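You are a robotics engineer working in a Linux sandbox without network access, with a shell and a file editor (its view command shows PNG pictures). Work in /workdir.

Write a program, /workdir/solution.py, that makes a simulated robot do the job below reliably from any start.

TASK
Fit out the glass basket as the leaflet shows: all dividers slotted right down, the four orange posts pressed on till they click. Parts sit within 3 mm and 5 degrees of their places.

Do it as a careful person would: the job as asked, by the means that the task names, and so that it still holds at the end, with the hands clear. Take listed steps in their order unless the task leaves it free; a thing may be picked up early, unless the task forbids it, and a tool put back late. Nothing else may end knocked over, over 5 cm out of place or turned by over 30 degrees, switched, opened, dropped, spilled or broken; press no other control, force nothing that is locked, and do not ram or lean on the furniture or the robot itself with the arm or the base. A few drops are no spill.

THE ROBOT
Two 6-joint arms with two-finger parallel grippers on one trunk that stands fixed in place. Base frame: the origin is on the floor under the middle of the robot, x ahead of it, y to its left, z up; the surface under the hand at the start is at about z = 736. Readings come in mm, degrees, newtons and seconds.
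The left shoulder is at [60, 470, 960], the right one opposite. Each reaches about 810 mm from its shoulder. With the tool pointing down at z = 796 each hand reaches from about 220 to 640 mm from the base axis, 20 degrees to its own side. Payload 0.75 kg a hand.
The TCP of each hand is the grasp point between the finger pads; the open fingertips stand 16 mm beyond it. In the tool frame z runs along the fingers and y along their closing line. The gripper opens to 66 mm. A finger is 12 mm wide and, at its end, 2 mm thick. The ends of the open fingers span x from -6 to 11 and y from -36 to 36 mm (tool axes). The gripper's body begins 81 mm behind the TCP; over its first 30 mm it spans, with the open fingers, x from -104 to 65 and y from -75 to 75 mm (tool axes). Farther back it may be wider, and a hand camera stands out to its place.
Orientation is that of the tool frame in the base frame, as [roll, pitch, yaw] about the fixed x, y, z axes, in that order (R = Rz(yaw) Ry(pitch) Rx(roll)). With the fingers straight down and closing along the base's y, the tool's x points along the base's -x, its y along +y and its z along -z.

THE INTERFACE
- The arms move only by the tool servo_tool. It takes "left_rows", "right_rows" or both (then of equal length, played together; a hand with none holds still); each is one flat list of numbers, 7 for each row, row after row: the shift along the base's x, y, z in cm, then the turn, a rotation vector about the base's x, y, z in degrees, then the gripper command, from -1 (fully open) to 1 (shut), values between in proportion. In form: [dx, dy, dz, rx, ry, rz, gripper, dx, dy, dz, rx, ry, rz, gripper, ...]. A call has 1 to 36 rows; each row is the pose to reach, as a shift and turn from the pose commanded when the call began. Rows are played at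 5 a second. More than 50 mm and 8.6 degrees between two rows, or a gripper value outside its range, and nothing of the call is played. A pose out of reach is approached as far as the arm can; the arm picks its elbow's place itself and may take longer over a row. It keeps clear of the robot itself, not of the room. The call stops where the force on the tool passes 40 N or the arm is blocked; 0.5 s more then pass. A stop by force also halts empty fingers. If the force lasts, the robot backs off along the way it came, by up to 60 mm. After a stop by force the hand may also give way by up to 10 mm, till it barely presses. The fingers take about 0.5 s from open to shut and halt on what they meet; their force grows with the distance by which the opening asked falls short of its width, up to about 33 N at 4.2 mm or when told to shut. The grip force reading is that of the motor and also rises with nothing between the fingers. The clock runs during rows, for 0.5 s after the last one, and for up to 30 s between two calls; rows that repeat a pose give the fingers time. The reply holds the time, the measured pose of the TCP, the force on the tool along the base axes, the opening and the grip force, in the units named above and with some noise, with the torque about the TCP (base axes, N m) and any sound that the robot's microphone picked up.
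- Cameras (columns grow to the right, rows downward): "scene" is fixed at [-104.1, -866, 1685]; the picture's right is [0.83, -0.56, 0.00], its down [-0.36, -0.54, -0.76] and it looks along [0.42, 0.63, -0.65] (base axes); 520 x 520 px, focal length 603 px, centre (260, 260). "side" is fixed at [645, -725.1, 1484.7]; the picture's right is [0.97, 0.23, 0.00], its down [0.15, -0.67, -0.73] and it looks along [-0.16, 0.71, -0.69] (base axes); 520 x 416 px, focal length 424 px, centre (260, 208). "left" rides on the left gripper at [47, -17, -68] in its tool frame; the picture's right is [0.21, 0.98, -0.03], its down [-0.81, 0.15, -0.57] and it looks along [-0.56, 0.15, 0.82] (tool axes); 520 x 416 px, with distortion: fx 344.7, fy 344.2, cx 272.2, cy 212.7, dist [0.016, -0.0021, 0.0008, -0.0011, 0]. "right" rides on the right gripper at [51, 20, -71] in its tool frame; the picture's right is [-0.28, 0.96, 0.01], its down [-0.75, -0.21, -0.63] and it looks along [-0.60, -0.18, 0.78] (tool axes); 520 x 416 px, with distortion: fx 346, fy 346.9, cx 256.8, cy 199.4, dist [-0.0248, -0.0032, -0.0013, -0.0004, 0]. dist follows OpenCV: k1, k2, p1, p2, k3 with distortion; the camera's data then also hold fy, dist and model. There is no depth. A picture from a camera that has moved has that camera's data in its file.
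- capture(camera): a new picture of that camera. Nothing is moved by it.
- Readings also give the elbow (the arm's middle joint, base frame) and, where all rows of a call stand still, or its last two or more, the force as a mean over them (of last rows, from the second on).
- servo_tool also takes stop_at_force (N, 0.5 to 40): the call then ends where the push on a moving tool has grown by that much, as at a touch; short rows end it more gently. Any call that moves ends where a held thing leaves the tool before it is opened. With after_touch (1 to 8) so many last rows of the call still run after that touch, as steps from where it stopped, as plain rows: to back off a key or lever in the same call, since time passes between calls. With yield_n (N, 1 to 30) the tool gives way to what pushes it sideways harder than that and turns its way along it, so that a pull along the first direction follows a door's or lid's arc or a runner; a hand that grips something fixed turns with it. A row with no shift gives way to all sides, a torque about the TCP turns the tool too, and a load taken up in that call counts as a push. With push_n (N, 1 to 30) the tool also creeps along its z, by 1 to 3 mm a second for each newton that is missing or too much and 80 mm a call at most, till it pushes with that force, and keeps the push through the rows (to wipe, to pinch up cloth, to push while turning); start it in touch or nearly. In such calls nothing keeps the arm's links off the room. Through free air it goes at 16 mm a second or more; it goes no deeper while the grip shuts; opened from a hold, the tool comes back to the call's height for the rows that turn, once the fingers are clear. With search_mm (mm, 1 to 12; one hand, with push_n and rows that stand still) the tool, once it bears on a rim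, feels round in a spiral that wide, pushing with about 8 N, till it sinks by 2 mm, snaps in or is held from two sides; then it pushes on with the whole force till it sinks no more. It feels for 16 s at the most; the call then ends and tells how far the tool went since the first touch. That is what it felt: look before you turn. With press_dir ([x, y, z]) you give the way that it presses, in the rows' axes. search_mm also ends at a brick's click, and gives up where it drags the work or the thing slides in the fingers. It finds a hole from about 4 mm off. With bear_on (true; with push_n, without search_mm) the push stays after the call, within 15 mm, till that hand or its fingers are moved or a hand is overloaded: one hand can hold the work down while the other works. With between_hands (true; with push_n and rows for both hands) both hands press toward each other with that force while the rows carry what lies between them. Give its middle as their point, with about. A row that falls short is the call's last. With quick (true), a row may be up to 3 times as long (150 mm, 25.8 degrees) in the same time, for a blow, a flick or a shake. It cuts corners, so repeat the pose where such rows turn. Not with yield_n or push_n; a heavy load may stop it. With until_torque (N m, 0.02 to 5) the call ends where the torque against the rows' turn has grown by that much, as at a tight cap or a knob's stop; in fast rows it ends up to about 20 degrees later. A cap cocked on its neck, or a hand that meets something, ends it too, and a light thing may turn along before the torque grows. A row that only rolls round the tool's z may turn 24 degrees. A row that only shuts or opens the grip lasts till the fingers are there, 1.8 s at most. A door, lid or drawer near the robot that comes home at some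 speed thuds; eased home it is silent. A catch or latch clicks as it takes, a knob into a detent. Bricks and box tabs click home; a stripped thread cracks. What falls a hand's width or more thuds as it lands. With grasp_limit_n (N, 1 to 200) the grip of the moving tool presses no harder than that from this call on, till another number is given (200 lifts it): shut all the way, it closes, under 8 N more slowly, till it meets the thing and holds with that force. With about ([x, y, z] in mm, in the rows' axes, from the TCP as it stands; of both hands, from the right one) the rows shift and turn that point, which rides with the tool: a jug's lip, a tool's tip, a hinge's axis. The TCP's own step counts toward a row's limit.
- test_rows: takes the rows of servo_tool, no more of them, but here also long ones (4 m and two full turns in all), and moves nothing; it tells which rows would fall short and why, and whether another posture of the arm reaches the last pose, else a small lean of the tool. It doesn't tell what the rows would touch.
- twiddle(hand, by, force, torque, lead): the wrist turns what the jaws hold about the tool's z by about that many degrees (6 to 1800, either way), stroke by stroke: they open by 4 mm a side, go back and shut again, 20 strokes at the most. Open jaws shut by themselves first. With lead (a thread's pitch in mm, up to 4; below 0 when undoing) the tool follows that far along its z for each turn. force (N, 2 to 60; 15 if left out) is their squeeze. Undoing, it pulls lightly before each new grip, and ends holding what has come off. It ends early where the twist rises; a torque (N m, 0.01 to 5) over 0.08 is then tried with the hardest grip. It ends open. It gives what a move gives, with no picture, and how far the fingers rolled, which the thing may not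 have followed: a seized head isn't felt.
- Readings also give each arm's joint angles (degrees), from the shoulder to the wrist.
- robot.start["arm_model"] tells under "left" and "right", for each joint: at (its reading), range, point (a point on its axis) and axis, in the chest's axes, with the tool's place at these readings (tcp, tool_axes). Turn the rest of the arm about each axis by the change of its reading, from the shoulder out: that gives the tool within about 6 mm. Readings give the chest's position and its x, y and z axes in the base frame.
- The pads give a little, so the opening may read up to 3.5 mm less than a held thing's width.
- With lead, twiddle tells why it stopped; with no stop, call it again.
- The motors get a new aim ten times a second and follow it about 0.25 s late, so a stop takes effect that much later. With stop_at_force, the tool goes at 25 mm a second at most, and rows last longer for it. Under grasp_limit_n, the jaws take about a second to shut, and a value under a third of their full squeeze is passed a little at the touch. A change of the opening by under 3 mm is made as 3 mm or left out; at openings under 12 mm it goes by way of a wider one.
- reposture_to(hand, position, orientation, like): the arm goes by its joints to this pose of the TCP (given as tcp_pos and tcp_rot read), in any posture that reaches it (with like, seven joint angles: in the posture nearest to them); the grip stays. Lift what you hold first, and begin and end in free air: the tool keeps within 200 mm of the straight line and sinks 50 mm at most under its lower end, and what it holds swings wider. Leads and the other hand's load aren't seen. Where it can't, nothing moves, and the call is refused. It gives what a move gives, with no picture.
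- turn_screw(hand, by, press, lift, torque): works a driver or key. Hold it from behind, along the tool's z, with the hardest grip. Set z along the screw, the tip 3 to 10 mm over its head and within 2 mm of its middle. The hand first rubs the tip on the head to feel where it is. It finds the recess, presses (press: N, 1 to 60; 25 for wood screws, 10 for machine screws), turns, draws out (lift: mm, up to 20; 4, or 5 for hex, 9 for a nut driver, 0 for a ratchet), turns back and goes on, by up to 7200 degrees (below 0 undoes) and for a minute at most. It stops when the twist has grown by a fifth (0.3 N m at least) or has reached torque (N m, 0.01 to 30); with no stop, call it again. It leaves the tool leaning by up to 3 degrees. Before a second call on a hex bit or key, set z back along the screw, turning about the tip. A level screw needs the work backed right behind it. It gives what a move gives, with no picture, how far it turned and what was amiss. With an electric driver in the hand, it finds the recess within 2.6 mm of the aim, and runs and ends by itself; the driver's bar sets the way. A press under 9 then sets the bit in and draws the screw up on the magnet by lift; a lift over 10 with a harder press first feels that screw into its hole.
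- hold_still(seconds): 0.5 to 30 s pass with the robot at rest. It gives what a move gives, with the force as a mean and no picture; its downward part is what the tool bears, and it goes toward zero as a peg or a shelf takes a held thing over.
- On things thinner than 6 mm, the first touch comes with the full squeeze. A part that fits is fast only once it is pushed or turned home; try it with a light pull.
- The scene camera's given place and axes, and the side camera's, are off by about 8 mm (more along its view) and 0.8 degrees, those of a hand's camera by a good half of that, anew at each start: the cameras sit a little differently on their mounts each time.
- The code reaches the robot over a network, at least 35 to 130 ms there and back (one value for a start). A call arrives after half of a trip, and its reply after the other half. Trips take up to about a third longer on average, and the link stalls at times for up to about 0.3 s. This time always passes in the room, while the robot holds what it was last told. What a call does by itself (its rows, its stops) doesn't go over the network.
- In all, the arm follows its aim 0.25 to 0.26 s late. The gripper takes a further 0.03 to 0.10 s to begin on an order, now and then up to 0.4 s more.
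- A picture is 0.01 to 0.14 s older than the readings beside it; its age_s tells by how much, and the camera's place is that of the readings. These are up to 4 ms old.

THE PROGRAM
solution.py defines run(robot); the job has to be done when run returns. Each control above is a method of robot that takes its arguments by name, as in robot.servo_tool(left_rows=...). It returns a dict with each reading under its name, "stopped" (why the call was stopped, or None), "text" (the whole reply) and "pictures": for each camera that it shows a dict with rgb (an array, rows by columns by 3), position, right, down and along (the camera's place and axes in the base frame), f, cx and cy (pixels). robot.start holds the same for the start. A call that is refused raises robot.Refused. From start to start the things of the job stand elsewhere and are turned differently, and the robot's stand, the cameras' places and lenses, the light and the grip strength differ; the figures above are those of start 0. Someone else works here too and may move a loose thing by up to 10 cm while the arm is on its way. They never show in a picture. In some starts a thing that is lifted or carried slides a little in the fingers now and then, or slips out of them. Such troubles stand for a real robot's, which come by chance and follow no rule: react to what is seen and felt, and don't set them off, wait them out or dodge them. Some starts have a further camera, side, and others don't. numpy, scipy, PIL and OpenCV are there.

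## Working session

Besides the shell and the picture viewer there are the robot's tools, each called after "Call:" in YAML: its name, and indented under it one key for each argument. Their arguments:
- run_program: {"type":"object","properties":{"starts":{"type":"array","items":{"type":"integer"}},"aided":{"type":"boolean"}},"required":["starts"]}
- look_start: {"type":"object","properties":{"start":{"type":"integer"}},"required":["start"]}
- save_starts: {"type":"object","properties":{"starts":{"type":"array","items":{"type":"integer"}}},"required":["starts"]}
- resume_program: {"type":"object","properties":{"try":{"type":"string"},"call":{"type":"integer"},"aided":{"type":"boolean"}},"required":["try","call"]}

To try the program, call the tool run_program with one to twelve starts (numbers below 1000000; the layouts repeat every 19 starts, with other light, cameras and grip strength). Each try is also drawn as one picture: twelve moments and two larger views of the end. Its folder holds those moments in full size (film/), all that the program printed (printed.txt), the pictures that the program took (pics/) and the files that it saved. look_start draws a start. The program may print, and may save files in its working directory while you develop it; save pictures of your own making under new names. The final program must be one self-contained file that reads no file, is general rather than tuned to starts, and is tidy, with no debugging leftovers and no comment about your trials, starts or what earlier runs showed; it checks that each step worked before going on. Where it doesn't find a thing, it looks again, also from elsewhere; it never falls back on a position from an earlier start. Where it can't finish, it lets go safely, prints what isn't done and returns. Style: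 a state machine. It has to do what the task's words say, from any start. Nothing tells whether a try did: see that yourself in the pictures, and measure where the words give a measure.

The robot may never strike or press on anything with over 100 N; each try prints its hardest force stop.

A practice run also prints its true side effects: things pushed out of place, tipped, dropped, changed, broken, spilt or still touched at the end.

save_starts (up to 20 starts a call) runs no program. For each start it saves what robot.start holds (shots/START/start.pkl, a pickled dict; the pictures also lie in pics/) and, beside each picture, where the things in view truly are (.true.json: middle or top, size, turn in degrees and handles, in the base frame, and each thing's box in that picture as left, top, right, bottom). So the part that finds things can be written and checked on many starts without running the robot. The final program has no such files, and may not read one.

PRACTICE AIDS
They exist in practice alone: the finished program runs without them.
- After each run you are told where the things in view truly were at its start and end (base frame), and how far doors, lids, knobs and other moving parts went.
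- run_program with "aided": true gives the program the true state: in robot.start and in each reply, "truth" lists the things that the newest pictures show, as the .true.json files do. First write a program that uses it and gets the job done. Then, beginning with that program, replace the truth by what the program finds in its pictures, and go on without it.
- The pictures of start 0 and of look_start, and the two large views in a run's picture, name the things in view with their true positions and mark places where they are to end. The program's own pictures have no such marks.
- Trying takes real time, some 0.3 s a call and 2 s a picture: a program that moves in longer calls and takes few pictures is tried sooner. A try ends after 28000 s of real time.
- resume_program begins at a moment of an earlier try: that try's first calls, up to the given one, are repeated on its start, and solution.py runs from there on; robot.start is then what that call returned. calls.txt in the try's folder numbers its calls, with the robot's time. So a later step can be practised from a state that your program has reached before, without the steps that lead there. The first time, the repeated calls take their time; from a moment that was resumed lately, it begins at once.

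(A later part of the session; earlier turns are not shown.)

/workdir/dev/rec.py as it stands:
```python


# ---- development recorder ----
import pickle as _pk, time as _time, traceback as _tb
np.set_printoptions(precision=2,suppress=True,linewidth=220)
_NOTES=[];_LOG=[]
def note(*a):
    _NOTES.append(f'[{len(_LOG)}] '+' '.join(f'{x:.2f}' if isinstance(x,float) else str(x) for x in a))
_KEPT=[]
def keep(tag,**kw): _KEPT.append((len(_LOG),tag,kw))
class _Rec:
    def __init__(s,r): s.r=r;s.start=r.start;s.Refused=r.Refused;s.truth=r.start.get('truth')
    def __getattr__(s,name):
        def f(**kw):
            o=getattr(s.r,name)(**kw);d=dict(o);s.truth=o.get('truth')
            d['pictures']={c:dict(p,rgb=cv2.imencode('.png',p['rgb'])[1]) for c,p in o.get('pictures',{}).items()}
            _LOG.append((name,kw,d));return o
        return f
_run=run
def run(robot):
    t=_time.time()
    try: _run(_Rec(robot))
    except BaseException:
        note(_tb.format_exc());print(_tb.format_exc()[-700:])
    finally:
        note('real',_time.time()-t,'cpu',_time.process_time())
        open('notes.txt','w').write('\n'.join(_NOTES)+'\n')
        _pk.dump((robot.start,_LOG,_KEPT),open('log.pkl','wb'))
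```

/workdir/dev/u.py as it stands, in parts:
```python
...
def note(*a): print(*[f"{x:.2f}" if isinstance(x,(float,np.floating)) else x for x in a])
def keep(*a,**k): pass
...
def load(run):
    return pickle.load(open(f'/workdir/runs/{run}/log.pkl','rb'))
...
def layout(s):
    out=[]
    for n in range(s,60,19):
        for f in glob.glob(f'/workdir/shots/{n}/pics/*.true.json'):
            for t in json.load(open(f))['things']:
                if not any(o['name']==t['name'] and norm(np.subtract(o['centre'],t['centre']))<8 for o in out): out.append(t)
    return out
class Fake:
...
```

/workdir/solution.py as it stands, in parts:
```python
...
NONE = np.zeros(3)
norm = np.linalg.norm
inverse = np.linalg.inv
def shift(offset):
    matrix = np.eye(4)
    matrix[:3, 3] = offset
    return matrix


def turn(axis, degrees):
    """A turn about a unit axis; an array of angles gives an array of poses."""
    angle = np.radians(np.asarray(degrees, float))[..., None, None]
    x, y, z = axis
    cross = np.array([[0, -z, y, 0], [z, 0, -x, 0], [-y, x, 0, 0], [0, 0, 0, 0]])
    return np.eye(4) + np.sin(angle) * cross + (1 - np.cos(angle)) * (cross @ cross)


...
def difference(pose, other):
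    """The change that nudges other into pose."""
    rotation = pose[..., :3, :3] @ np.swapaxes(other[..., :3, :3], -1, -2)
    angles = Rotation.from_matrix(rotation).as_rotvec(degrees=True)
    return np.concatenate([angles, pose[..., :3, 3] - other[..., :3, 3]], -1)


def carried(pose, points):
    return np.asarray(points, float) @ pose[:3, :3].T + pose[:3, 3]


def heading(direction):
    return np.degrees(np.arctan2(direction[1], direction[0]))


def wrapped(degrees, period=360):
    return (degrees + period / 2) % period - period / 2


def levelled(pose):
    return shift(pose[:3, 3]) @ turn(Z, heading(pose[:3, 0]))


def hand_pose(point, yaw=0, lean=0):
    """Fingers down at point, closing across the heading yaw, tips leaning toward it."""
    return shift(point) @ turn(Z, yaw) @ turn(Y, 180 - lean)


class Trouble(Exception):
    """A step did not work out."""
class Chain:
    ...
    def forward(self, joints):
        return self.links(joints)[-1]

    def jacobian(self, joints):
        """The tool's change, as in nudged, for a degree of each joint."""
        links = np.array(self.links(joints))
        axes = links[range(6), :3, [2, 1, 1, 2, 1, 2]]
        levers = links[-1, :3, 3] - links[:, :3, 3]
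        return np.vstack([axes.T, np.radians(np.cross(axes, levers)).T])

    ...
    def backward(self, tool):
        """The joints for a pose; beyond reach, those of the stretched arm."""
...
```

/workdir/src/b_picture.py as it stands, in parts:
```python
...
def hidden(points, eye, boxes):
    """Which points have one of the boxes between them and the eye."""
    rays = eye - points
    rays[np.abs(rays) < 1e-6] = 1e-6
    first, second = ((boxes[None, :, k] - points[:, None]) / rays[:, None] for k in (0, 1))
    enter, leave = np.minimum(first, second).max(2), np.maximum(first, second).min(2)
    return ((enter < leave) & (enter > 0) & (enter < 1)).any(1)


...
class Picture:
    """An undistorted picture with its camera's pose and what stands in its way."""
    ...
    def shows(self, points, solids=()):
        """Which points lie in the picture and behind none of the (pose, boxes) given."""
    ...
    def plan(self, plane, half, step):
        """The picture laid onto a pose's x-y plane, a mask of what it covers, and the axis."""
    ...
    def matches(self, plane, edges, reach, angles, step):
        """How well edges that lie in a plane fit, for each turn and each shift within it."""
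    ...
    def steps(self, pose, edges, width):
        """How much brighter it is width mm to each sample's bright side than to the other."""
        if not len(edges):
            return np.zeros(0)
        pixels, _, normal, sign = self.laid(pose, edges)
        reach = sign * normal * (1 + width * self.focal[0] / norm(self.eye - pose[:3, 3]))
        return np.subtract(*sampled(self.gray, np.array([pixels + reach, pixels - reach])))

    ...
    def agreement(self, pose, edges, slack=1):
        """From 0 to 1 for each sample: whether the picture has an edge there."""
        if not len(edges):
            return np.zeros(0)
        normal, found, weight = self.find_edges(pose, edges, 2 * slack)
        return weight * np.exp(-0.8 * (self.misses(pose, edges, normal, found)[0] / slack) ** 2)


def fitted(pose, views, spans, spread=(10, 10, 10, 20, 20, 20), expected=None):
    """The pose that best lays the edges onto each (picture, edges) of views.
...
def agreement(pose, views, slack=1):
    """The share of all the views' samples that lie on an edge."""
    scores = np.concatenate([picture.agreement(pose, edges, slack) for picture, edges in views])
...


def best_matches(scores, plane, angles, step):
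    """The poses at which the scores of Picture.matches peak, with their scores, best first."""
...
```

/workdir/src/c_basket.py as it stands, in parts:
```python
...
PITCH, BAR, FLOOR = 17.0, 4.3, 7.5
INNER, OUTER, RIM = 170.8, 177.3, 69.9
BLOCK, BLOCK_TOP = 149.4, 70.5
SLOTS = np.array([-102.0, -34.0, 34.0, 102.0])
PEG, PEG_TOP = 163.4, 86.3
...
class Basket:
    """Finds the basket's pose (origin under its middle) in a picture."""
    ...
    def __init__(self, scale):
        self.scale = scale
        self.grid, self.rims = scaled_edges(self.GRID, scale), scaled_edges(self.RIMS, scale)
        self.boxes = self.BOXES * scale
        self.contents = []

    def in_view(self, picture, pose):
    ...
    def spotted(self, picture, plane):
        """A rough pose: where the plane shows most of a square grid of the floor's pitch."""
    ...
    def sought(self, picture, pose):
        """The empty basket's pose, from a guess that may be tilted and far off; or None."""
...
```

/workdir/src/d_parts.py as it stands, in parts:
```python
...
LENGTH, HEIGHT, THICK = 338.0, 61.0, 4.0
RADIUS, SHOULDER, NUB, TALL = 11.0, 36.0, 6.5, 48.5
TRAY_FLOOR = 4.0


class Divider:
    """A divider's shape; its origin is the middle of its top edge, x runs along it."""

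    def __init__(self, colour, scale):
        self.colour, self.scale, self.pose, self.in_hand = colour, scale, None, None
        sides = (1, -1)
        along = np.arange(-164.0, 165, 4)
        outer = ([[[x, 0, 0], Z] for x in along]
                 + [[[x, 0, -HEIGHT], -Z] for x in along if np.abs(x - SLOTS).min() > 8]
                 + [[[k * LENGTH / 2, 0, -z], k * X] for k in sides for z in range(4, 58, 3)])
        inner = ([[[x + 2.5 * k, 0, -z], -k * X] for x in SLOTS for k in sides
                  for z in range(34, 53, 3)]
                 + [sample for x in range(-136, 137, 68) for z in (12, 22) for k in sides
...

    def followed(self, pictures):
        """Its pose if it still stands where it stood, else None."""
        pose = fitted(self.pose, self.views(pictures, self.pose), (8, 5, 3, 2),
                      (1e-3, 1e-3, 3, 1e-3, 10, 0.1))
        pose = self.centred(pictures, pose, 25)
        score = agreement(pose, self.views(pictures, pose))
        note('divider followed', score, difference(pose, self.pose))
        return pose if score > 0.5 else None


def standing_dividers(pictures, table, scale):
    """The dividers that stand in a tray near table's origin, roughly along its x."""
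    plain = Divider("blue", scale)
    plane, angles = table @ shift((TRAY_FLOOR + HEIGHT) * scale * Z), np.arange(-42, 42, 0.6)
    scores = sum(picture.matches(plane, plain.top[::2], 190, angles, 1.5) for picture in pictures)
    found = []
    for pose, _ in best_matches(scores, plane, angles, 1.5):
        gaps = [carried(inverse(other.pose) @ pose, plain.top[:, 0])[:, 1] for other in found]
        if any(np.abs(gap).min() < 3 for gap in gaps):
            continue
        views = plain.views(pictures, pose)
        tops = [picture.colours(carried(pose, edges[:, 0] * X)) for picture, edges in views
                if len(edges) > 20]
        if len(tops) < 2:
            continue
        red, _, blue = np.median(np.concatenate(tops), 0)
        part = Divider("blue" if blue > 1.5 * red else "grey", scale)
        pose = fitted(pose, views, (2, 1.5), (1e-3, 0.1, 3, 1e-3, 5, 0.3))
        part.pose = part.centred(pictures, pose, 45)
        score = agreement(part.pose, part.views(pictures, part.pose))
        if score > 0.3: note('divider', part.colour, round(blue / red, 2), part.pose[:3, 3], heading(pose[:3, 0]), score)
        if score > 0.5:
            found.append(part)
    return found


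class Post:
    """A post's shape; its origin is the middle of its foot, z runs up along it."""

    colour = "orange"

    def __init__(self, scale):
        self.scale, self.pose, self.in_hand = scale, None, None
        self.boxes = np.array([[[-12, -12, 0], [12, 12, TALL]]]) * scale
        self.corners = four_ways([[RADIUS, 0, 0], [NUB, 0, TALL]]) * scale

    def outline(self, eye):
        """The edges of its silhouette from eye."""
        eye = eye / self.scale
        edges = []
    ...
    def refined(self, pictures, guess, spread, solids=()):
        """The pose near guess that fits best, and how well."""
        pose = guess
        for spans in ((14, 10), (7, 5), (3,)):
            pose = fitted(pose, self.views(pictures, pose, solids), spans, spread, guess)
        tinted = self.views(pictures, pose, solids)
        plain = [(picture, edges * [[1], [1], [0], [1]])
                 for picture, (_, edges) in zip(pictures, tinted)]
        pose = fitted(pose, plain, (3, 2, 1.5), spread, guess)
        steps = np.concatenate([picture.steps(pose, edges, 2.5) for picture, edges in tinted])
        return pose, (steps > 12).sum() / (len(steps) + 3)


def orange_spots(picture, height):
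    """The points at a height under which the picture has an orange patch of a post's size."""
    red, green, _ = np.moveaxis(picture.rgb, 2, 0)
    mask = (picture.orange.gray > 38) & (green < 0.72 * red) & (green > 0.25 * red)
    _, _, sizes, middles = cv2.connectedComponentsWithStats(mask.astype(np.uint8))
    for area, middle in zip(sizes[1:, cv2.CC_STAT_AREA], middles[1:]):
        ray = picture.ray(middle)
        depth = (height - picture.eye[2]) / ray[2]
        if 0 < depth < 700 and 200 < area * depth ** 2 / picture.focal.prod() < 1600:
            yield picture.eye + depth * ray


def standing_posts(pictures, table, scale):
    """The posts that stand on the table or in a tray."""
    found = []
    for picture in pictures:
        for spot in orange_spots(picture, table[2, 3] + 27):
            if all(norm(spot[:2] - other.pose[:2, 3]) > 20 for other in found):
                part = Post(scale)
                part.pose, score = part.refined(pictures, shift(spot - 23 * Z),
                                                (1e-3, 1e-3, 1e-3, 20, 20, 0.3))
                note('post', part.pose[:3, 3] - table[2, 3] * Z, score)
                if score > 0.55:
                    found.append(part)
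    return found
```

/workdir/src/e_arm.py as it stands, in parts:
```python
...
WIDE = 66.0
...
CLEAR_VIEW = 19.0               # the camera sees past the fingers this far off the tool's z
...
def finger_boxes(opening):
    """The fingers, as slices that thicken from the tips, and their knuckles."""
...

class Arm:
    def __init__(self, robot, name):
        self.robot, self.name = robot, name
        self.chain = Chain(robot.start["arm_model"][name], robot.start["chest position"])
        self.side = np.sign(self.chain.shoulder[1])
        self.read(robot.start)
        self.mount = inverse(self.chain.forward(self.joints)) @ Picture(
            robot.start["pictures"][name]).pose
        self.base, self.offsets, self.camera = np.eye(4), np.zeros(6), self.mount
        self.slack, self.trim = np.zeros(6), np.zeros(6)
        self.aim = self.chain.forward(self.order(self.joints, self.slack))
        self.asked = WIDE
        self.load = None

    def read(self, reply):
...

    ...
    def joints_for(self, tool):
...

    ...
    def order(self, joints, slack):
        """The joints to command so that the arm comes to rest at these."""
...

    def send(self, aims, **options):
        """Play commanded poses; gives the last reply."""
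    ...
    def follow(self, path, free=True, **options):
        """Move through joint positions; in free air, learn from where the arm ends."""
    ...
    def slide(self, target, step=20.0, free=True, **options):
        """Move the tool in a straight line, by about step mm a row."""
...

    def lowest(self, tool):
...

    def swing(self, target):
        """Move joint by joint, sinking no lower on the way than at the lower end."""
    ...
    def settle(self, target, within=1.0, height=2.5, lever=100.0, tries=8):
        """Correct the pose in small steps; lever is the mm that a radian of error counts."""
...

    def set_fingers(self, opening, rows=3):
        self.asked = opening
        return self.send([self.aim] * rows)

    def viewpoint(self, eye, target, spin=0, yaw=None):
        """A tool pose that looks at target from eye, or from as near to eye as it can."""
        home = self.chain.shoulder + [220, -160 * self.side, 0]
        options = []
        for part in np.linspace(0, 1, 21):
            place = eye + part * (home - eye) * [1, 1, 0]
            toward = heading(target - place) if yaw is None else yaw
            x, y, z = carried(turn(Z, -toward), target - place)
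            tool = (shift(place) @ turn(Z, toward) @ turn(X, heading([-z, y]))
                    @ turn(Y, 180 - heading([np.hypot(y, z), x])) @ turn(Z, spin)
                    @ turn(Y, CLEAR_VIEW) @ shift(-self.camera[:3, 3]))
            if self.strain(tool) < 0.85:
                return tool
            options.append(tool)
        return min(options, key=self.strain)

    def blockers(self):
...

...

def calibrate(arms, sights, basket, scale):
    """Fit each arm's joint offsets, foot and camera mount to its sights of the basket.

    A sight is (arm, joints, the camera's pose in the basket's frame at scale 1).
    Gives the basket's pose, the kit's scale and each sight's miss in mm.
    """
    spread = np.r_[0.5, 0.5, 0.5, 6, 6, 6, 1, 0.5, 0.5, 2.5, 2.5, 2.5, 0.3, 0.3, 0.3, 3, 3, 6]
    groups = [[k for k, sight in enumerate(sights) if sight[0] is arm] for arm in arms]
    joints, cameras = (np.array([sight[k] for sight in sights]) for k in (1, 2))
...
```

```bash
cd /workdir && python3 - <<'EOF'
s=open('src/d_parts.py').read()
s=s.replace('''        steps = np.concatenate([picture.steps(pose, edges, 2.5) for picture, edges in tinted])
        return pose, (steps > 12).sum() / (len(steps) + 3)
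''','''        return pose, [(picture.steps(pose, edges, 2.5) > 12).sum() / (len(edges) + 3)
                      for picture, edges in tinted]
''').replace('''fits best, and how well."""''','''fits best, and how well it fits each picture."""''')
s=s.replace('''                part.pose, score = part.refined(pictures, shift(spot - 23 * Z),
                                                (1e-3, 1e-3, 1e-3, 20, 20, 0.3))
                note('post', part.pose[:3, 3] - table[2, 3] * Z, score)
                if score > 0.55:
''','''                part.pose, scores = part.refined(pictures, shift(spot - 23 * Z), UPRIGHT)
                if max(scores) > 0.5: note('post', part.pose[:3, 3] - table[2, 3] * Z, np.array(scores))
                if sorted(scores)[-2] > 0.65:
''')
s=s.replace('''TRAY_FLOOR = 4.0
''','''TRAY_FLOOR = 4.0
UPRIGHT = (1e-3, 1e-3, 1e-3, 20, 20, 0.3)
''')
s=s.replace('''        return pose if score > 0.5 else None
''','''        return pose if score > 0.5 else None

    def in_fingers(self, own, other, tool, solids):
        """Its pose, from the holding hand's picture and one of its face; or None."""
        def guesses():
            yield tool @ self.in_hand
            flat = turn(X, 90)
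            pivot = shift(carried(inverse(self.in_hand), NONE) * [1, 0, 1]) @ flat
            plane, angles = tool @ self.in_hand @ pivot, np.arange(-60, 60, 0.6)
            edges = self.face(carried(inverse(tool @ self.in_hand), other.eye))[::2]
            edges[:, 0] -= pivot[:3, 3]
            scores = other.matches(plane, edges @ flat[:3, :3], 45, angles, 1.5)
            for match, _ in itertools.islice(best_matches(scores, plane, angles, 1.5), 4):
                yield match @ inverse(pivot)

        finds = []
        for guess in guesses():
            pose = guess
            for spans in ((4, 3), (2, 1.5)):
                face = self.face(carried(inverse(pose), other.eye))
                face = face[other.shows(carried(pose, face[:, 0]), solids)]
                top = self.top[own.shows(carried(pose, self.top[:, 0]))] * [[1], [1], [0], [1]]
                pose = fitted(pose, [(other, face), (own, top)], spans,
                              (0.15, 3, 0.15, 5, 0.3, 5), guess)
            upright = np.abs(face[:, 1, 2]) > 0.5
            finds.append((min(agreement(pose, [(other, edges)])
                              for edges in (face[upright], face[~upright])), pose))
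        score, pose = max(finds, key=lambda find: find[0])
        note('in fingers', np.array([f[0] for f in finds]), difference(inverse(tool @ self.in_hand) @ pose, np.eye(4)))
        return pose if score > 0.4 else None

    def grips(self):
        """The ways to hold it, as (cost, the tool's pose in its frame)."""
        return [(cost + abs(lean - 15) / 100, turn(Z, end)
                 @ hand_pose([-offset * self.scale, 0, abs(lean) / 7 - 11], 0, lean))
                for end in (0, 180) for offset, cost in ((68, 0), (132, 0.5))
                for lean in range(-10, 36, 5)]
''')
s=s.replace('''

def orange_spots(''','''
    def followed(self, pictures):
        """Its pose if it still stands where it stood, else None."""
        pose, scores = self.refined(pictures, self.pose, UPRIGHT)
        note('post followed', np.array(scores), difference(pose, self.pose))
        return pose if min(scores) > 0.6 else None

    def in_fingers(self, own, other, tool, solids):
        """Its pose, from the holding hand's picture and the other hand's; or None."""
        guess = tool @ self.in_hand
        guess = guess @ turn(Z, heading(tool[:3, 1] @ guess[:3, :3]) - 90)
        pose, scores = self.refined([own, other], guess, (0.2, 1.5, 1e-3, 3, 0.5, 3), solids)
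        note('in fingers', np.array(scores), difference(inverse(guess) @ pose, np.eye(4)))
        return pose if scores[0] > 0.5 else None

    def grips(self):
        """The ways to hold it, as (cost, the tool's pose in its frame)."""
        return [(abs(lean - 25) / 100, hand_pose(24 * self.scale * Z, 0, lean) @ shift([-4, 0, -4]))
                for lean in range(0, 51, 5)]


def orange_spots(''')
s=s.replace('''    colour = "orange"
''','''    colour = "orange"
    spins = np.arange(0, 360, 15)
''').replace('''x runs along it."""
''','''x runs along it."""

    spins = np.array([0, 180])
''')
s=s.replace('''        return [(cost + abs(lean - 15) / 100, turn(Z, end)
                 @ hand_pose([-offset * self.scale, 0, abs(lean) / 7 - 11], 0, lean))
                for end in (0, 180) for offset, cost in ((68, 0), (132, 0.5))
                for lean in range(-10, 36, 5)]''','''        return [(cost + abs(lean - 15) / 100,
                 hand_pose([-offset * self.scale, 0, abs(lean) / 7 - 11], 0, lean))
                for offset, cost in ((68, 0), (132, 0.5)) for lean in range(-10, 36, 5)]''')
open('src/d_parts.py','w').write(s)

s=open('src/e_arm.py').read()
a=s.index('    def viewpoint(');b=s.index('def calibrate')
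s=s[:a]+'''    def looking(self, eye, target, spin=0, yaw=None):
        """The tool's pose at which the camera looks from eye at target, past the fingers."""
        yaw = heading(target - eye) if yaw is None else yaw
        x, y, z = carried(turn(Z, -yaw), target - eye)
        return (shift(eye) @ turn(Z, yaw) @ turn(X, heading([-z, y]))
                @ turn(Y, 180 - heading([np.hypot(y, z), x])) @ turn(Z, spin)
                @ turn(Y, CLEAR_VIEW) @ shift(-self.camera[:3, 3]))

    def viewpoint(self, eye, target, spin=0, yaw=None):
        """As looking, from as near to eye as the arm gets with ease."""
        home = self.chain.shoulder + [260, -160 * self.side, 200]
        options = [self.looking(eye + part * (home - eye), target, spin, yaw)
                   for part in np.linspace(0, 1, 21)]
        return min(options, key=lambda tool: max(self.strain(tool), 0.85))

    def balls(self, tool):
        """Balls (middle and radius) that cover the hand and the forearm."""
        links = self.chain.links(self.chain.backward(tool))
        forearm = np.linspace(links[2][:3, 3], links[4][:3, 3], 5)
        return np.r_[hand_balls(tool), np.c_[forearm, np.full(5, 50)]]

    def solids(self):
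        return [(self.tool, np.r_[finger_boxes(self.opening), BODY])]

    def photograph(self):
        picture = Picture(self.robot.capture(camera=self.name)["pictures"][self.name])
        picture.joints = self.joints = self.chain.backward(picture.pose @ inverse(self.mount))
        picture.pose = self.tool @ self.camera
        picture.blockers = [(self.tool, finger_boxes(self.opening)), *self.other.solids()]
        keep('shot', pose=picture.pose, tool=self.tool, opening=self.opening, blockers=picture.blockers, other=self.other.tool)
        return picture


'''+s[b:]
s=s.replace('''class Arm:''','''def hand_balls(tool):
    return np.c_[carried(tool, HAND[:, :3]), HAND[:, 3]]


def gap(balls, others):
    return (norm(balls[:, None, :3] - others[:, :3], axis=2) - balls[:, 3:] - others[:, 3]).min()


class Arm:''')
s=s.replace('''BODY = ''','''HAND = np.array([[0, 0, -25, 45], [-10, 35, -100, 58], [-10, -35, -100, 58], [-85, 0, -117, 38],
                 [0, 0, -160, 50]])
BODY = ''')
s=s.replace('''        self.load = None
''','''        self.load, self.other = None, None
''')
s=s.replace('''    def set_fingers(''','''    def press(self, force):
        """Bear down on what the hand touches with about this force, and ease off again."""
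        start = self.chain.backward(self.aim)
        torques = -force * np.degrees(self.chain.jacobian(self.joints)[5]) / 1000
        shares = np.r_[np.linspace(0.1, 1, 10), 1, 1]
        aims = list(self.chain.forward(start + np.outer(shares, GIVE * torques)))
        before = self.tool
        try:
            reply = self.send(aims)
        finally:
            note('press', force, torques, 'lag', wrapped(self.chain.backward(self.aim) - self.order(self.joints, 0)), 'moved', difference(self.tool, before))
        note('  force', reply[self.name + '_force'], reply[self.name + '_wrist_torque'], self.chain.jacobian(self.joints).T @ np.r_[reply[self.name + '_wrist_torque'], np.degrees(reply[self.name + '_force']) / 1000])
        self.slack = np.zeros(6)
        self.send([self.chain.forward(self.order(self.joints, 0) + share * GIVE * torques)
                   for share in (0.6, 0.3, 0)])
        return reply

    def set_fingers(''')
s=s.replace('''PLAY = ''','''GIVE = np.array([0.2, 0.21, 0.2, 0.6, 0.6, 0.6])             # degrees for each N m of load
PLAY = ''',1)
open('src/e_arm.py','w').write(s)
EOF
cat > src/f_job.py <<'EOF'
# --------------------------------------------------------------------------
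# The job
# --------------------------------------------------------------------------

EASY = 0.92                     # the most strain that a plan may ask of an arm
TRAVEL = 140.0                  # everything travels at least this high over the table
WORK = np.array([480.0, 0.0, 738.0])        # where the first look goes
CALIBRATION_VIEWS = (           # eye and target from the basket's middle, spin; for the left arm
    ([-60, 300, 330], [0, 30, 0], -35), ([-120, 250, 240], [-10, 30, 0], 35),
    ([-90, 90, 360], [-30, 30, 0], -50), ([-100, 100, 250], [-40, 60, 0], 0),
    ([-110, 110, 350], [-20, 20, 0], 50), ([-250, 60, 250], [-20, 20, 0], -35),
    ([-290, 40, 340], [-30, 0, 0], 30), ([-220, 220, 300], [-20, 20, 0], 0))
TRAY_VIEWS = (                  # eye and target from the middle of a tray's side of the table
    ([-150, -70, 380], [-130, -30, 60]), ([-150, 70, 380], [-130, 30, 60]),
    ([-10, 60, 360], [10, 30, 60]), ([-10, -60, 360], [10, -30, 60]))


class Step:
    """A part that the leaflet asks for, and its seat in the basket's frame."""

    def __init__(self, name, part, seat):
        self.name, self.part, self.seat = name, part, seat
        self.done, self.troubles = False, 0


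def leaflet_steps(scale):
    """Grey dividers from left to right, blue ones from near to far, then the posts."""
    top = (FLOOR + HEIGHT) * Z
    return ([Step(f"grey divider {k + 1} from the left", Divider("grey", scale),
                  shift((top - slot * Y) * scale)) for k, slot in enumerate(SLOTS)]
            + [Step(f"blue divider {k + 1} from the front", Divider("blue", scale),
                    shift((top + slot * X) * scale) @ turn(Z, 90)) for k, slot in enumerate(SLOTS)]
            + [Step(f"{depth} {side} post", Post(scale),
                    shift(np.array([x * PEG, y * PEG, BLOCK_TOP]) * scale))
               for depth, x in (("far", 1), ("near", -1)) for side, y in (("left", 1), ("right", -1))])


def raised(pose, height):
    return shift(height * Z) @ pose


def easiest(arm, part, pose, grip, rise):
    """The strain and the tool's pose for a grip on a part, which may be turned as it fits."""
    options = []
    for spin in turn(Z, part.spins):
        tool = pose @ spin @ grip
        outward = wrapped(heading(-tool[:3, 0]) - heading(tool[:3, 3] - arm.chain.shoulder))
        if abs(outward) < 125:
            strain = max(arm.strain(tool), arm.strain(raised(tool, rise)))
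            options.append((strain + abs(outward) / 200, strain, tool))
    return min(options, key=lambda option: option[0])[1:]


class Job:
    """The state machine: each state is a method that gives the next one."""

    def __init__(self, robot):
        self.arms = left, right = Arm(robot, "left"), Arm(robot, "right")
        left.other, right.other = right, left
        self.basket, self.pose, self.home = Basket(0.97), None, None
        self.steps, self.step = [], None
        self.parts = {}
        self.arm = self.part = self.grip = None

    @property
    def seat(self):
        return self.pose @ self.step.seat

    # ---- moves ----

    def rise(self, arm):
        lack = self.pose[2, 3] + TRAVEL - arm.lowest(arm.tool)
        if lack > 5:
            target = raised(arm.tool, lack)
            arm.slide(target, 15)

    def travel(self, arm, target):
        """Go up, across and down to the target."""
        self.rise(arm)
        lack = self.pose[2, 3] + TRAVEL - arm.lowest(target)
        arm.swing(raised(target, max(lack, 0)))
        if lack > 0:
            arm.slide(target, 15)

    def park(self, arm):
        target = hand_pose([340, 370 * arm.side, 1000], -15 * arm.side, 5)
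        if norm(arm.tool[:3, 3] - target[:3, 3]) > 30:
            self.travel(arm, target) if self.pose is not None else arm.swing(target)

    def clear_way(self, arm, *tools):
        """Park the other arm unless it is well clear of this one at these poses."""
        balls = arm.other.balls(arm.other.tool)
        if any(gap(arm.balls(tool), balls) < 200 for tool in tools):
            self.park(arm.other)

    def watch(self, arm, point, normal):
        """Have this arm look down at a point near the other hand, along about the normal."""
        others = arm.other.balls(arm.other.tool)
        options = []
        for bearing, slope, distance in itertools.product(range(50, 190, 10), (35, 45, 55),
                                                          (280, 340, 420)):
            way = (turn(Z, bearing * arm.side) @ turn(Y, -slope))[:3, 0]
            tool = arm.looking(point + distance * way, point)
            crowding = max(0, 1 - (gap(arm.balls(tool), others) - 50) / 100)
            options.append((max(arm.strain(tool), crowding) ** 4 + distance / 400
                            - abs(way @ normal), tool))
        arm.asked = WIDE
        self.travel(arm, min(options, key=lambda option: option[0])[1])

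    # ---- looks ----

    def sight(self, arm, guess):
        """Look at the empty basket; gives a sight for calibrate and the pose seen, or None."""
        picture = arm.photograph()
        guess = self.basket.spotted(picture, shift(WORK)) if guess is None else guess
        seen = self.basket.sought(picture, guess)
        note(arm.name, 'sight', None if seen is None else difference(seen, guess))
        if seen is None:
            return None
        camera = inverse(seen) @ picture.pose
        camera[:3, 3] /= self.basket.scale
        return (arm, picture.joints, camera), seen

    def follow_basket(self, pictures):
        pose = self.basket.followed(pictures, self.pose)
        if pose is None:
            raise Trouble("the basket is not in sight")
        note('basket', difference(pose, self.pose)[2:5])
        self.pose = pose

    def look_at_load(self, arm):
        """Measure how the part lies in the hand, and where the basket is."""
        if arm.opening < 1.2:
            arm.load = None
            raise Trouble("the part has left the hand")
        pictures = arm.photograph(), arm.other.photograph()
        pose = arm.load.in_fingers(*pictures, arm.tool, [(self.pose, self.basket.boxes)])
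        if pose is None:
            raise Trouble("the part in the hand is not in sight")
        arm.load.in_hand = inverse(arm.tool) @ pose
        keep('held', pose=pose, colour=arm.load.colour, basket=self.pose)
        for picture in pictures:
            picture.blockers.append((pose, arm.load.boxes))
        return pictures

    # ---- plans ----

    def placings(self, step, pose):
        """The (cost, arm, grip) with which a step can be done with the basket at pose."""
        for arm, (cost, grip) in itertools.product(self.arms, step.part.grips()):
            strain, _ = easiest(arm, step.part, pose @ step.seat, grip, 70)
            if strain < EASY:
                yield cost + strain ** 2, arm, grip

    def pickings(self, colour):
        """The (cost, arm, grip, part) with which a part of this colour can be taken."""
        for part in itertools.chain(*self.parts.values()):
            if part.colour == colour:
                for arm, (cost, grip) in itertools.product(self.arms, part.grips()):
                    strain, _ = easiest(arm, part, part.pose, grip, 100)
                    if strain < EASY:
                        yield cost + strain ** 2, arm, grip, part

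    # ---- states ----

    def calibrating(self):
        """Find the basket, and learn from its grid where each arm truly is."""
        sights, self.pose = [], None
        for arm in self.arms:
            self.park(arm)
        for arm in self.arms:
            mirror = np.array([1, arm.side, 1])
            for eye, target, spin in (([-200, 230, 440], NONE, 0), *CALIBRATION_VIEWS):
                middle = WORK if self.pose is None else self.pose[:3, 3]
                arm.swing(arm.viewpoint(middle + mirror * eye, middle + mirror * target,
                                        spin * arm.side))
                found = self.sight(arm, self.pose)
                if found:
                    sights.append(found[0])
                    self.pose, scale, misses = calibrate(self.arms, sights, found[1],
                                                         self.basket.scale)
                    self.basket = Basket(scale)
            self.park(arm)
        note('cal', self.pose[:3, 3], heading(self.pose[:3, 0]), scale * 354.6, misses)
        for a in self.arms: note(a.offsets, difference(a.camera, a.mount))
        keep('basket', pose=self.pose, scale=scale)
        self.home, self.steps = self.pose, leaflet_steps(self.basket.scale)
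        return self.surveying

    def surveying(self):
        """Find the parts on both sides of the basket."""
        for arm in self.arms:
            self.park(arm.other)
            table = self.home @ shift([-10, 350 * arm.side, 0])
            pictures = []
            arm.asked = WIDE
            for eye, target in TRAY_VIEWS:
                self.travel(arm, arm.viewpoint(*carried(table, [eye, target]),
                                               yaw=heading(table[:3, 0])))
                pictures.append(arm.photograph())
                pictures[-1].blockers.append((self.pose, self.basket.bulk))
            self.parts[arm] = (standing_dividers(pictures, table, self.basket.scale)
                               + standing_posts(pictures, table, self.basket.scale))
        return self.choosing

    def choosing(self):
        """Take the leaflet's next step, and choose the part, the hand and the grip for it."""
        self.step = next((step for step in self.steps if not step.done and step.troubles < 4), None)
        if self.step is None:
            return self.finishing
        note('====', self.step.name)
        placings = list(self.placings(self.step, self.pose))
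        away = norm(self.pose[:3, 3] - self.home[:3, 3]) > 15
        if not placings or (away and self.step.name.startswith("near")):
            return self.sliding_basket
        plans = []
        for cost, arm, grip, part in self.pickings(self.step.part.colour):
            cost += (part.pose[:3, 3] - self.seat[:3, 3]) @ (part.pose[:3, 3] - self.seat[:3, 3]) / 5e5
            for more, placer, hold in placings:
                if placer is arm and np.allclose(hold, grip):
                    plans.append((cost + more, arm, grip, part))
                elif placer is not arm and gap(hand_balls(grip), hand_balls(turn(Z, 180) @ hold)) > 15:
                    plans.append((cost + more + 2, arm, grip, part))
        if not plans:
            raise Trouble(f"no part is in reach for the {self.step.name}")
        cost, self.arm, self.grip, self.part = min(plans, key=lambda plan: plan[0])
        note('plan', cost, self.arm.name, self.grip[:3, 3], np.degrees(np.arcsin(self.grip[0, 2])), self.part.pose[:3, 3])
        return self.picking

    def sliding_basket(self):
        """Draw the basket near enough for the open steps, or push it back to its place."""
        open_steps = [step for step in self.steps if not step.done and "near" not in step.name]
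        for pull in range(0, 110, 10):
            goal = self.home @ shift(-pull * X)
            if all(any(self.placings(step, goal @ shift(8 * X))) for step in open_steps):
                break
        options = []
        for arm, lean in itertools.product(self.arms, range(0, 31, 10)):
            wall = np.array([-(INNER + OUTER) / 2, 0, RIM]) * self.basket.scale
            grip = hand_pose(wall - 6 * Z, -90 * arm.side, lean) @ shift(-4 * X)
            options.append((max(arm.strain(pose @ grip) for pose in (self.pose, goal, raised(goal, 90)))
                            + lean / 200, arm, grip))
        strain, arm, grip = min(options, key=lambda option: option[0])
        note('slide basket', pull, arm.name, strain)
        self.park(arm.other)
        arm.asked = 30
        self.travel(arm, raised(self.pose @ grip, 60))
        self.watch(arm.other, carried(self.pose, [-60, 0, 60]), self.pose[:3, 1])
        self.follow_basket([arm.photograph(), arm.other.photograph()])
        arm.settle(raised(self.pose @ grip, 40), 2)
        arm.slide(self.pose @ grip, 10)
        arm.set_fingers(0, 4)
        note('wall', arm.opening)
        arm.slide(goal @ grip, 5, free=False)
        note('slid', difference(arm.tool, goal @ grip))
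        arm.follow([arm.joints], free=False)
        arm.set_fingers(30)
        self.rise(arm)
        self.pose = levelled(arm.tool @ inverse(grip))
        self.pose[2, 3] = self.home[2, 3]
        self.follow_basket([arm.photograph(), arm.other.photograph()])
        note('off goal', difference(self.pose, goal))
        return self.choosing

    def picking(self):
        """Look at the part from close by, grip it and lift it clear."""
        arm, part = self.arm, self.part
        _, tool = easiest(arm, part, part.pose, self.grip, 100)
        grip = inverse(part.pose) @ tool
        self.park(arm.other)
        arm.asked = WIDE
        self.travel(arm, raised(tool, 70))
        part.pose = part.followed([arm.photograph()])
        if part.pose is None:
            raise Trouble("the part is no longer there")
        tool = part.pose @ grip
        arm.asked = 18 if isinstance(part, Divider) else 40
        arm.slide(raised(tool, 42), 8)
        arm.settle(raised(tool, 42), 2)
        arm.slide(tool, 10)
        arm.settle(tool, 1.2, tries=3)
        note('at part', difference(arm.tool, tool))
        in_hand = inverse(arm.tool) @ part.pose
        arm.set_fingers(0, 4)
        note('shut', arm.opening, difference(arm.tool, tool))
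        for parts in self.parts.values():
            if part in parts:
                parts.remove(part)
        if arm.opening < 1.2:
            raise Trouble("the fingers missed the part")
        part.in_hand = shift(carried(in_hand, grip[:3, 3]) * [1, 0, 1]) @ inverse(grip)
        arm.load = part
        arm.slide(raised(arm.tool, 30), 6, free=False)
        self.rise(arm)
        return self.carrying

    def carrying(self):
        arm, part = self.arm, self.arm.load
        strain, _ = easiest(arm, part, self.seat, inverse(part.in_hand), 70)
        note('carry strain', strain)
        if strain > 1.05:
            return self.handing_over
        return self.slotting if isinstance(part, Divider) else self.pegging

    def handing_over(self):
        """Pass the divider to the other hand, in the air."""
        giver, taker, part = self.arm, self.arm.other, self.arm.load
        if carried(inverse(part.in_hand), NONE)[0] > 0:
            part.in_hand = part.in_hand @ turn(Z, 180)
        held = inverse(part.in_hand)
        holds = [(cost + max(0, 30 - gap(hand_balls(held), hand_balls(turn(Z, 180) @ hold))) / 20,
                  turn(Z, 180) @ hold)
                 for cost, arm, hold in self.placings(self.step, self.pose) if arm is taker]
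        hold = min(holds, key=lambda option: option[0])[1]
        meetings = [shift([x, y, self.pose[2, 3] + 230]) @ turn(Z, -90 * giver.side) @ turn(Y, tilt)
                    for x in (400, 350, 450) for y in (0, 40, -40) for tilt in (0, 8, -8)]
        meeting = min(meetings, key=lambda pose: max(giver.strain(pose @ held), taker.strain(pose @ hold)))
        note('meet', meeting[:3, 3], giver.strain(meeting @ held), taker.strain(meeting @ hold), hold[:3, 3], np.degrees(np.arcsin(hold[0, 2])), gap(hand_balls(held), hand_balls(hold)))
        self.park(taker)
        self.travel(giver, meeting @ held)
        self.watch(taker, meeting[:3, 3] - 30 * Z, meeting[:3, 1])
        self.look_at_load(giver)
        tool = giver.tool @ part.in_hand @ hold
        taker.asked = 30
        taker.swing(raised(tool, 60) @ shift(-30 * Z))
        taker.slide(raised(tool, 35), 12)
        taker.settle(raised(tool, 35), 2)
        taker.slide(tool, 10)
        taker.settle(tool, 1.2, tries=4)
        in_hand = inverse(taker.tool) @ giver.tool @ part.in_hand
        taker.set_fingers(0, 4)
        note('taken', taker.opening, difference(taker.tool, tool))
        if taker.opening < 1.2:
            raise Trouble("the other hand missed the divider")
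        part.in_hand = shift(carried(in_hand, hold[:3, 3]) * [1, 0, 1]) @ inverse(hold)
        giver.set_fingers(30)
        giver.load, taker.load, self.arm = None, part, taker
        giver.slide(raised(giver.tool, 40) @ shift(-30 * Z), 12)
        return self.slotting

    def slotting(self):
        """Lead the divider's ends into their guides, the farther one first, and lower it."""
        arm, part = self.arm, self.arm.load
        _, tool = easiest(arm, part, self.seat, inverse(part.in_hand), 70)
        seat = inverse(self.pose) @ tool @ part.in_hand
        clear = (RIM - FLOOR) * part.scale
        self.park(arm.other)
        self.travel(arm, raised(tool, clear + 30))
        self.watch(arm.other, self.seat[:3, 3] + 30 * Z, self.seat[:3, 1])
        self.follow_basket(self.look_at_load(arm))
        away = -np.sign(carried(inverse(part.in_hand), NONE)[0])

        def held(height, ahead=0.0, dip=0.0):
            foot = shift(-part.size[2] * Z)
            return (self.pose @ seat @ foot @ shift([away * ahead, 0, height]) @ turn(Y, away * dip)
                    @ inverse(part.in_hand @ foot))

        arm.slide(held(clear + 15, -2, 2.8), 6)
        arm.settle(held(clear + 15, -2, 2.8), 1.5, lever=200)
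        note('over slot', difference(arm.tool, held(clear + 15, -2, 2.8)))
        arm.follow([arm.joints_for(held(clear + height, ahead, dip)) for height, ahead, dip in (
            (8, -2, 2.8), (2, -2, 2.8), (0, -2, 2.8), (0, 1.5, 2.8), (0, 1.5, 2.8), (-4, 1.5, 1.8),
            (-8, 1.5, 0.8), (-12, 0.5, 0))], free=False)
        note('entered', difference(arm.tool, held(clear - 12, 0.5)))
        self.follow_basket(self.look_at_load(arm))
        note('corners', carried(inverse(self.pose @ seat) @ arm.tool @ part.in_hand, part.corners[:2]).ravel() - part.corners[:2].ravel())
        reply = arm.slide(held(-3), 6, free=False)
        note('down', difference(arm.tool, held(0)), reply[arm.name + '_force'])
        arm.set_fingers(18)
        arm.load = None
        arm.slide(raised(arm.tool, 35), 10)
        arm.asked = WIDE
        self.rise(arm)
        return self.checking_divider

    def checking_divider(self):
        part = self.step.part
        pictures = [arm.photograph() for arm in self.arms]
        self.basket.contents.append((self.step.seat, part.boxes))
        self.follow_basket(pictures)
        top = part.top * [[1], [1], [0], [1]]
        views = [(picture, top[picture.shows(carried(self.seat, top[:, 0]))]) for picture in pictures]
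        pose = fitted(self.seat, views, (3, 2, 1.5), (1e-3, 1, 0.1, 1e-3, 0.3, 3))
        note('seated', agreement(pose, views), difference(inverse(self.seat) @ pose, np.eye(4)))
        keep('seated', pose=pose, colour=part.colour, basket=self.pose)
        self.step.done = True
        return self.choosing

    def pegging(self):
        """Set the post on its peg and press it home."""
        arm, part = self.arm, self.arm.load
        _, tool = easiest(arm, part, self.seat, inverse(part.in_hand), 70)
        peg = (PEG_TOP - BLOCK_TOP) * part.scale
        self.park(arm.other)
        self.travel(arm, raised(tool, peg + 20))
        self.watch(arm.other, self.seat[:3, 3] + 20 * Z, tool[:3, 1])
        self.follow_basket(self.look_at_load(arm))
        seat = self.seat @ turn(Z, heading((inverse(self.seat) @ tool @ part.in_hand)[:3, 0]))
        tool = seat @ inverse(part.in_hand)
        arm.slide(raised(tool, peg + 5), 6)
        arm.settle(raised(tool, peg + 5), 0.8, lever=40)
        note('over peg', difference(arm.tool, raised(tool, peg + 5)))
        arm.photograph()
        reply = arm.slide(tool, 6, free=False)
        note('on peg', difference(arm.tool, tool), reply[arm.name + '_force'])
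        arm.photograph()
        for force in (12, 20, 28):
            arm.press(force)
            note('pressed', difference(arm.tool, tool))
            self.look_at_load(arm)
            miss = difference(arm.tool @ part.in_hand, seat)
            note('post off', miss)
            if miss[5] < 1:
                break
        arm.set_fingers(40)
        arm.load = None
        self.rise(arm)
        self.step.done = True
        return self.choosing

    def recovering(self):
        self.step.troubles += 9
        for arm in self.arms:
            arm.photograph()
        return self.finishing

    def finishing(self):
        for arm in self.arms:
            self.park(arm)
        for step in self.steps:
            if not step.done:
                print("Not done:", step.name)
                break
        return None


def run(robot):
    job = Job(robot)
    state = job.calibrating
    while state:
        try:
            state = state()
        except Trouble as trouble:
            print(f"{state.__name__}: {trouble}")
            note('TROUBLE', state.__name__, trouble)
            state = job.recovering
EOF
python3 - <<'EOF'
s=open('/workdir/src/c_basket.py').read()
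s=s.replace('''        self.contents = []
''','''        self.bulk = np.array([[[-184, -184, 0], [184, 184, RIM + 2]]]) * scale
        self.contents = []
''')
open('/workdir/src/c_basket.py','w').write(s)
s=open('/workdir/dev/rec.py').read()
s=s.replace("_LOG.append((name,kw,d));return o","""_LOG.append((name,kw,d))
            odd={k:v for k,v in o.items() if v and not any(k.endswith(x) for x in('angles','text','elbow','taken','torque','_rot','force','_pos','position','z of','pictures','time_s','axes','opening','truth'))}
            if odd: note('REPLY',odd)
            return o""")
open('/workdir/dev/rec.py','w').write(s)
s=open('/workdir/src/b_picture.py').read()
s=s.replace("(enter < leave) & (enter > 0) & (enter < 1)","(enter < leave) & (leave > 0) & (enter < 1)")
open('/workdir/src/b_picture.py','w').write(s)
EOF
cat > mk.sh <<'EOF'
cd /workdir; cat src/*.py $1 dev/rec.py > solution.py && python3 -m py_compile solution.py
EOF
sh mk.sh
cat > t11.py <<'EOF'
exec(open('dev/u.py').read())
for s in map(int,sys.argv[1:]) if sys.argv[1:] else range(19):
    T=layout(s);b=[t for t in T if 'basket' in t['name']][0];k=b['size'][0]/354.6;z=b['foot_top_z'][0]
    J=Job(Fake(s));J.pose=J.home=shift([*b['centre'][:2],z])@turn(Z,wrapped(b['yaw'],90));J.basket=Basket(k);J.steps=leaflet_steps(k)
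    P=[]
    for t in T:
        if 'divider' in t['name']: p=Divider(t['name'][:4],k);p.pose=shift([*t['centre'][:2],z+65*k])@turn(Z,wrapped(t['yaw'],180));P.append(p)
        if 'post' in t['name']: p=Post(k);p.pose=shift([*t['centre'][:2],z+4]);P.append(p)
    J.parts={0:P};note=lambda *a:0;out=f'{s:2d} ';t0=time.time()
    while 1:
        try: st=J.choosing()
        except Trouble as e: out+=' !!!';J.step.done=True;continue
        if st==J.finishing: break
        if st==J.sliding_basket:
            op=[x for x in J.steps if not x.done and 'near' not in x.name]
            for pull in range(0,110,10):
                goal=J.home@shift(-pull*X)
                if all(any(J.placings(x,goal@shift(8*X))) for x in op): break
            J.pose=goal;out+=f' <{pull}>'
            if not any(J.placings(J.step,goal)): J.step.done=True;out+='!!'
            continue
        strain,_=easiest(J.arm,J.part,J.seat,J.grip,70)
        out+=f" {J.arm.name[0]}{'*' if J.grip[0,3]<-100 else ''}{np.degrees(np.arcsin(J.grip[0,2])):.0f}{'H' if strain>1.05 else ''}";P.remove(J.part);J.step.done=True
    print(out,'%.0fs'%(time.time()-t0))
EOF
python3 t11.py
```

```text
 0  l15 l15 r30 r15 l15 l15 r15H <60> r15H l35 r45 <0> l25 r40 1s
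 1  l15 l20 r35 l15H r10 r10 r35 l15H <50> l50 r25 <0> l25 r25 2s
 2  l15 l10 l35H l0H r15 r15 r25 r15H l25 r45 l25 r35 1s
 3  l15 l15 l*15 l15H r15 r20 r*35 <50> !!! l45 r40 <0> l25 r25 1s
 4  l10 l5 r15 r10 r15 l5 l10 r10H l25 r35 l25 r25 1s
 5  l10 l5 l0 l5 r15 r25 r15H r15H l25 !!! l25 r25 1s
 6  l5 l0 l5 l0H r15 r15 r*35 r5H l25 r45 l20 r25 1s
 7  l15 l15 l15 l5H r15 r15 r*10 r10H l25 r40 l25 r25 1s
 8  l5 l5 l5 l10 r25 r35 r*35 r10H l35 r45 l25 r25 1s
 9  l0 l0 l0 l0 r25 r35 r*35 r15H l25 r50 l20 r25 1s
10  l15 l15 l20 l20H r15 r20 r*35 <30> !!! l45 r40 <0> l25 r25 1s
11  l15 l35 l5H l5H r10 r10 r10H r5H l30 r50 l25 r25 1s
12  l15 l10 l35 l35H r15 r15 r15H r15H l25 r50 l25 r25 1s
13  l35 r5 r5 l20H r10 r10 l20H l20H <50> l50 r25 <0> r25 !!! 2s
14  l5 l10 r15 r15 l10 r10 r15 l5H l40 r35 l25 r25 1s
15  l5 l0 l0 l5 r25 r20H r20H r20H l25 <40> !!! <0> l20 r25 2s
16  l15 l35 r15 r15 l15 r15 l35 r10H l40 r50 l25 r25 1s
17  l15 l15 l*35 l5H r10 r10 r15 r*15 l30 r35 l25 r25 1s
18  l15 l15 l*35 l35H r15 r15 r15 r10H l25 r40 l25 r25 1s
```

Call:
run_program:
  starts: [0,7]
  aided: true

```text
start 0: the program ran to its end; ended at 231 s after 136 calls; force stops 0; side effects: none; picture: runs/008_start0/film.png
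truly, at the start (base frame, mm): beige glass basket middle [555.0, 25.0, 779.0], turned -89.0 degrees; grey divider middle [493.0, 457.0, 771.0], turned -166.0 degrees; blue divider middle [578.0, -379.0, 771.0], turned 2.0 degrees; grey divider middle [574.0, -270.0, 771.0], turned -178.0 degrees; blue divider middle [537.0, 293.0, 771.0], turned -171.0 degrees; grey divider middle [572.0, -216.0, 771.0], turned -178.0 degrees; blue divider middle [576.0, -325.0, 771.0], turned -178.0 degrees; grey divider middle [519.0, 351.0, 771.0], turned -166.0 degrees; blue divider middle [506.0, 404.0, 771.0], turned 15.0 degrees; orange stacking post middle [398.0, 347.0, 765.0], turned 58.0 degrees; orange stacking post middle [437.0, -303.0, 765.0], turned 38.0 degrees; orange stacking post middle [717.0, -294.0, 765.0], turned -35.0 degrees; black drain tray middle [575.0, -297.0, 748.0], turned -88.0 degrees; black drain tray middle [513.0, 377.0, 748.0], turned -76.0 degrees
truly, at the end (base frame, mm): beige glass basket middle [558.0, 25.0, 779.0], turned -89.0 degrees; grey divider middle [558.0, 59.0, 775.0], turned -179.0 degrees; blue divider middle [578.0, -379.0, 771.0], turned 2.0 degrees; grey divider middle [560.0, -8.0, 775.0], turned -179.0 degrees; blue divider middle [537.0, 293.0, 771.0], turned -171.0 degrees; grey divider middle [572.0, -215.0, 771.0], turned -178.0 degrees; blue divider middle [576.0, -325.0, 771.0], turned -178.0 degrees; grey divider middle [558.0, 127.0, 775.0], turned -179.0 degrees; blue divider middle [506.0, 404.0, 771.0], turned 15.0 degrees; orange stacking post middle [398.0, 347.0, 765.0], turned 58.0 degrees; orange stacking post middle [437.0, -303.0, 765.0], turned 38.0 degrees; orange stacking post middle [635.0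, 408.0, 765.0], turned -82.0 degrees; orange stacking post middle [717.0, -294.0, 765.0], turned -35.0 degrees; black drain tray middle [513.0, 377.0, 748.0], turned -76.0 degrees; black drain tray middle [575.0, -297.0, 748.0], turned -88.0 degrees; new white cartridge middle [666.0, -456.0, 773.0], turned -86.0 degrees
choosing: no part is in reach for the grey divider 4 from the left
Not done: grey divider 4 from the left

start 7: the program ran to its end; ended at 235 s after 140 calls; force stops 0; side effects: none; picture: runs/008_start7/film.png
truly, at the start (base frame, mm): beige glass basket middle [455.0, 26.0, 786.0], turned -85.0 degrees; grey divider middle [456.0, 423.0, 778.0], turned -175.0 degrees; blue divider middle [459.0, -231.0, 778.0], turned -171.0 degrees; grey divider middle [461.0, 369.0, 778.0], turned -175.0 degrees; blue divider middle [467.0, -284.0, 778.0], turned -171.0 degrees; grey divider middle [465.0, 315.0, 778.0], turned -175.0 degrees; blue divider middle [475.0, -337.0, 778.0], turned -171.0 degrees; grey divider middle [470.0, 261.0, 778.0], turned -175.0 degrees; blue divider middle [483.0, -391.0, 778.0], turned -171.0 degrees; orange stacking post middle [338.0, 332.0, 772.0], turned 68.0 degrees; orange stacking post middle [348.0, -329.0, 772.0], turned 23.0 degrees; orange stacking post middle [587.0, 352.0, 772.0], turned 131.0 degrees; orange stacking post middle [589.0, -292.0, 772.0], turned -98.0 degrees; black drain tray middle [471.0, -311.0, 756.0], turned -81.0 degrees; black drain tray middle [463.0, 342.0, 756.0], turned -85.0 degrees; new white cartridge middle [577.0, -495.0, 780.0], turned -86.0 degrees
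truly, at the end (base frame, mm): beige glass basket middle [455.0, 26.0, 786.0], turned -85.0 degrees; grey divider middle [458.0, -7.0, 782.0], turned -175.0 degrees; blue divider middle [459.0, -231.0, 778.0], turned -171.0 degrees; grey divider middle [452.0, 59.0, 782.0], turned -175.0 degrees; blue divider middle [467.0, -284.0, 778.0], turned -171.0 degrees; grey divider middle [446.0, 126.0, 782.0], turned -175.0 degrees; blue divider middle [475.0, -337.0, 778.0], turned -171.0 degrees; grey divider middle [470.0, 261.0, 778.0], turned -175.0 degrees; blue divider middle [483.0, -391.0, 778.0], turned -171.0 degrees; orange stacking post middle [338.0, 332.0, 772.0], turned 68.0 degrees; orange stacking post middle [348.0, -329.0, 772.0], turned 23.0 degrees; orange stacking post middle [587.0, 352.0, 772.0], turned 131.0 degrees; orange stacking post middle [589.0, -292.0, 772.0], turned -98.0 degrees; black drain tray middle [463.0, 342.0, 756.0], turned -85.0 degrees; black drain tray middle [471.0, -311.0, 756.0], turned -81.0 degrees; new white cartridge middle [577.0, -495.0, 780.0], turned -86.0 degrees
choosing: no part is in reach for the grey divider 4 from the left
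Not done: grey divider 4 from the left
```

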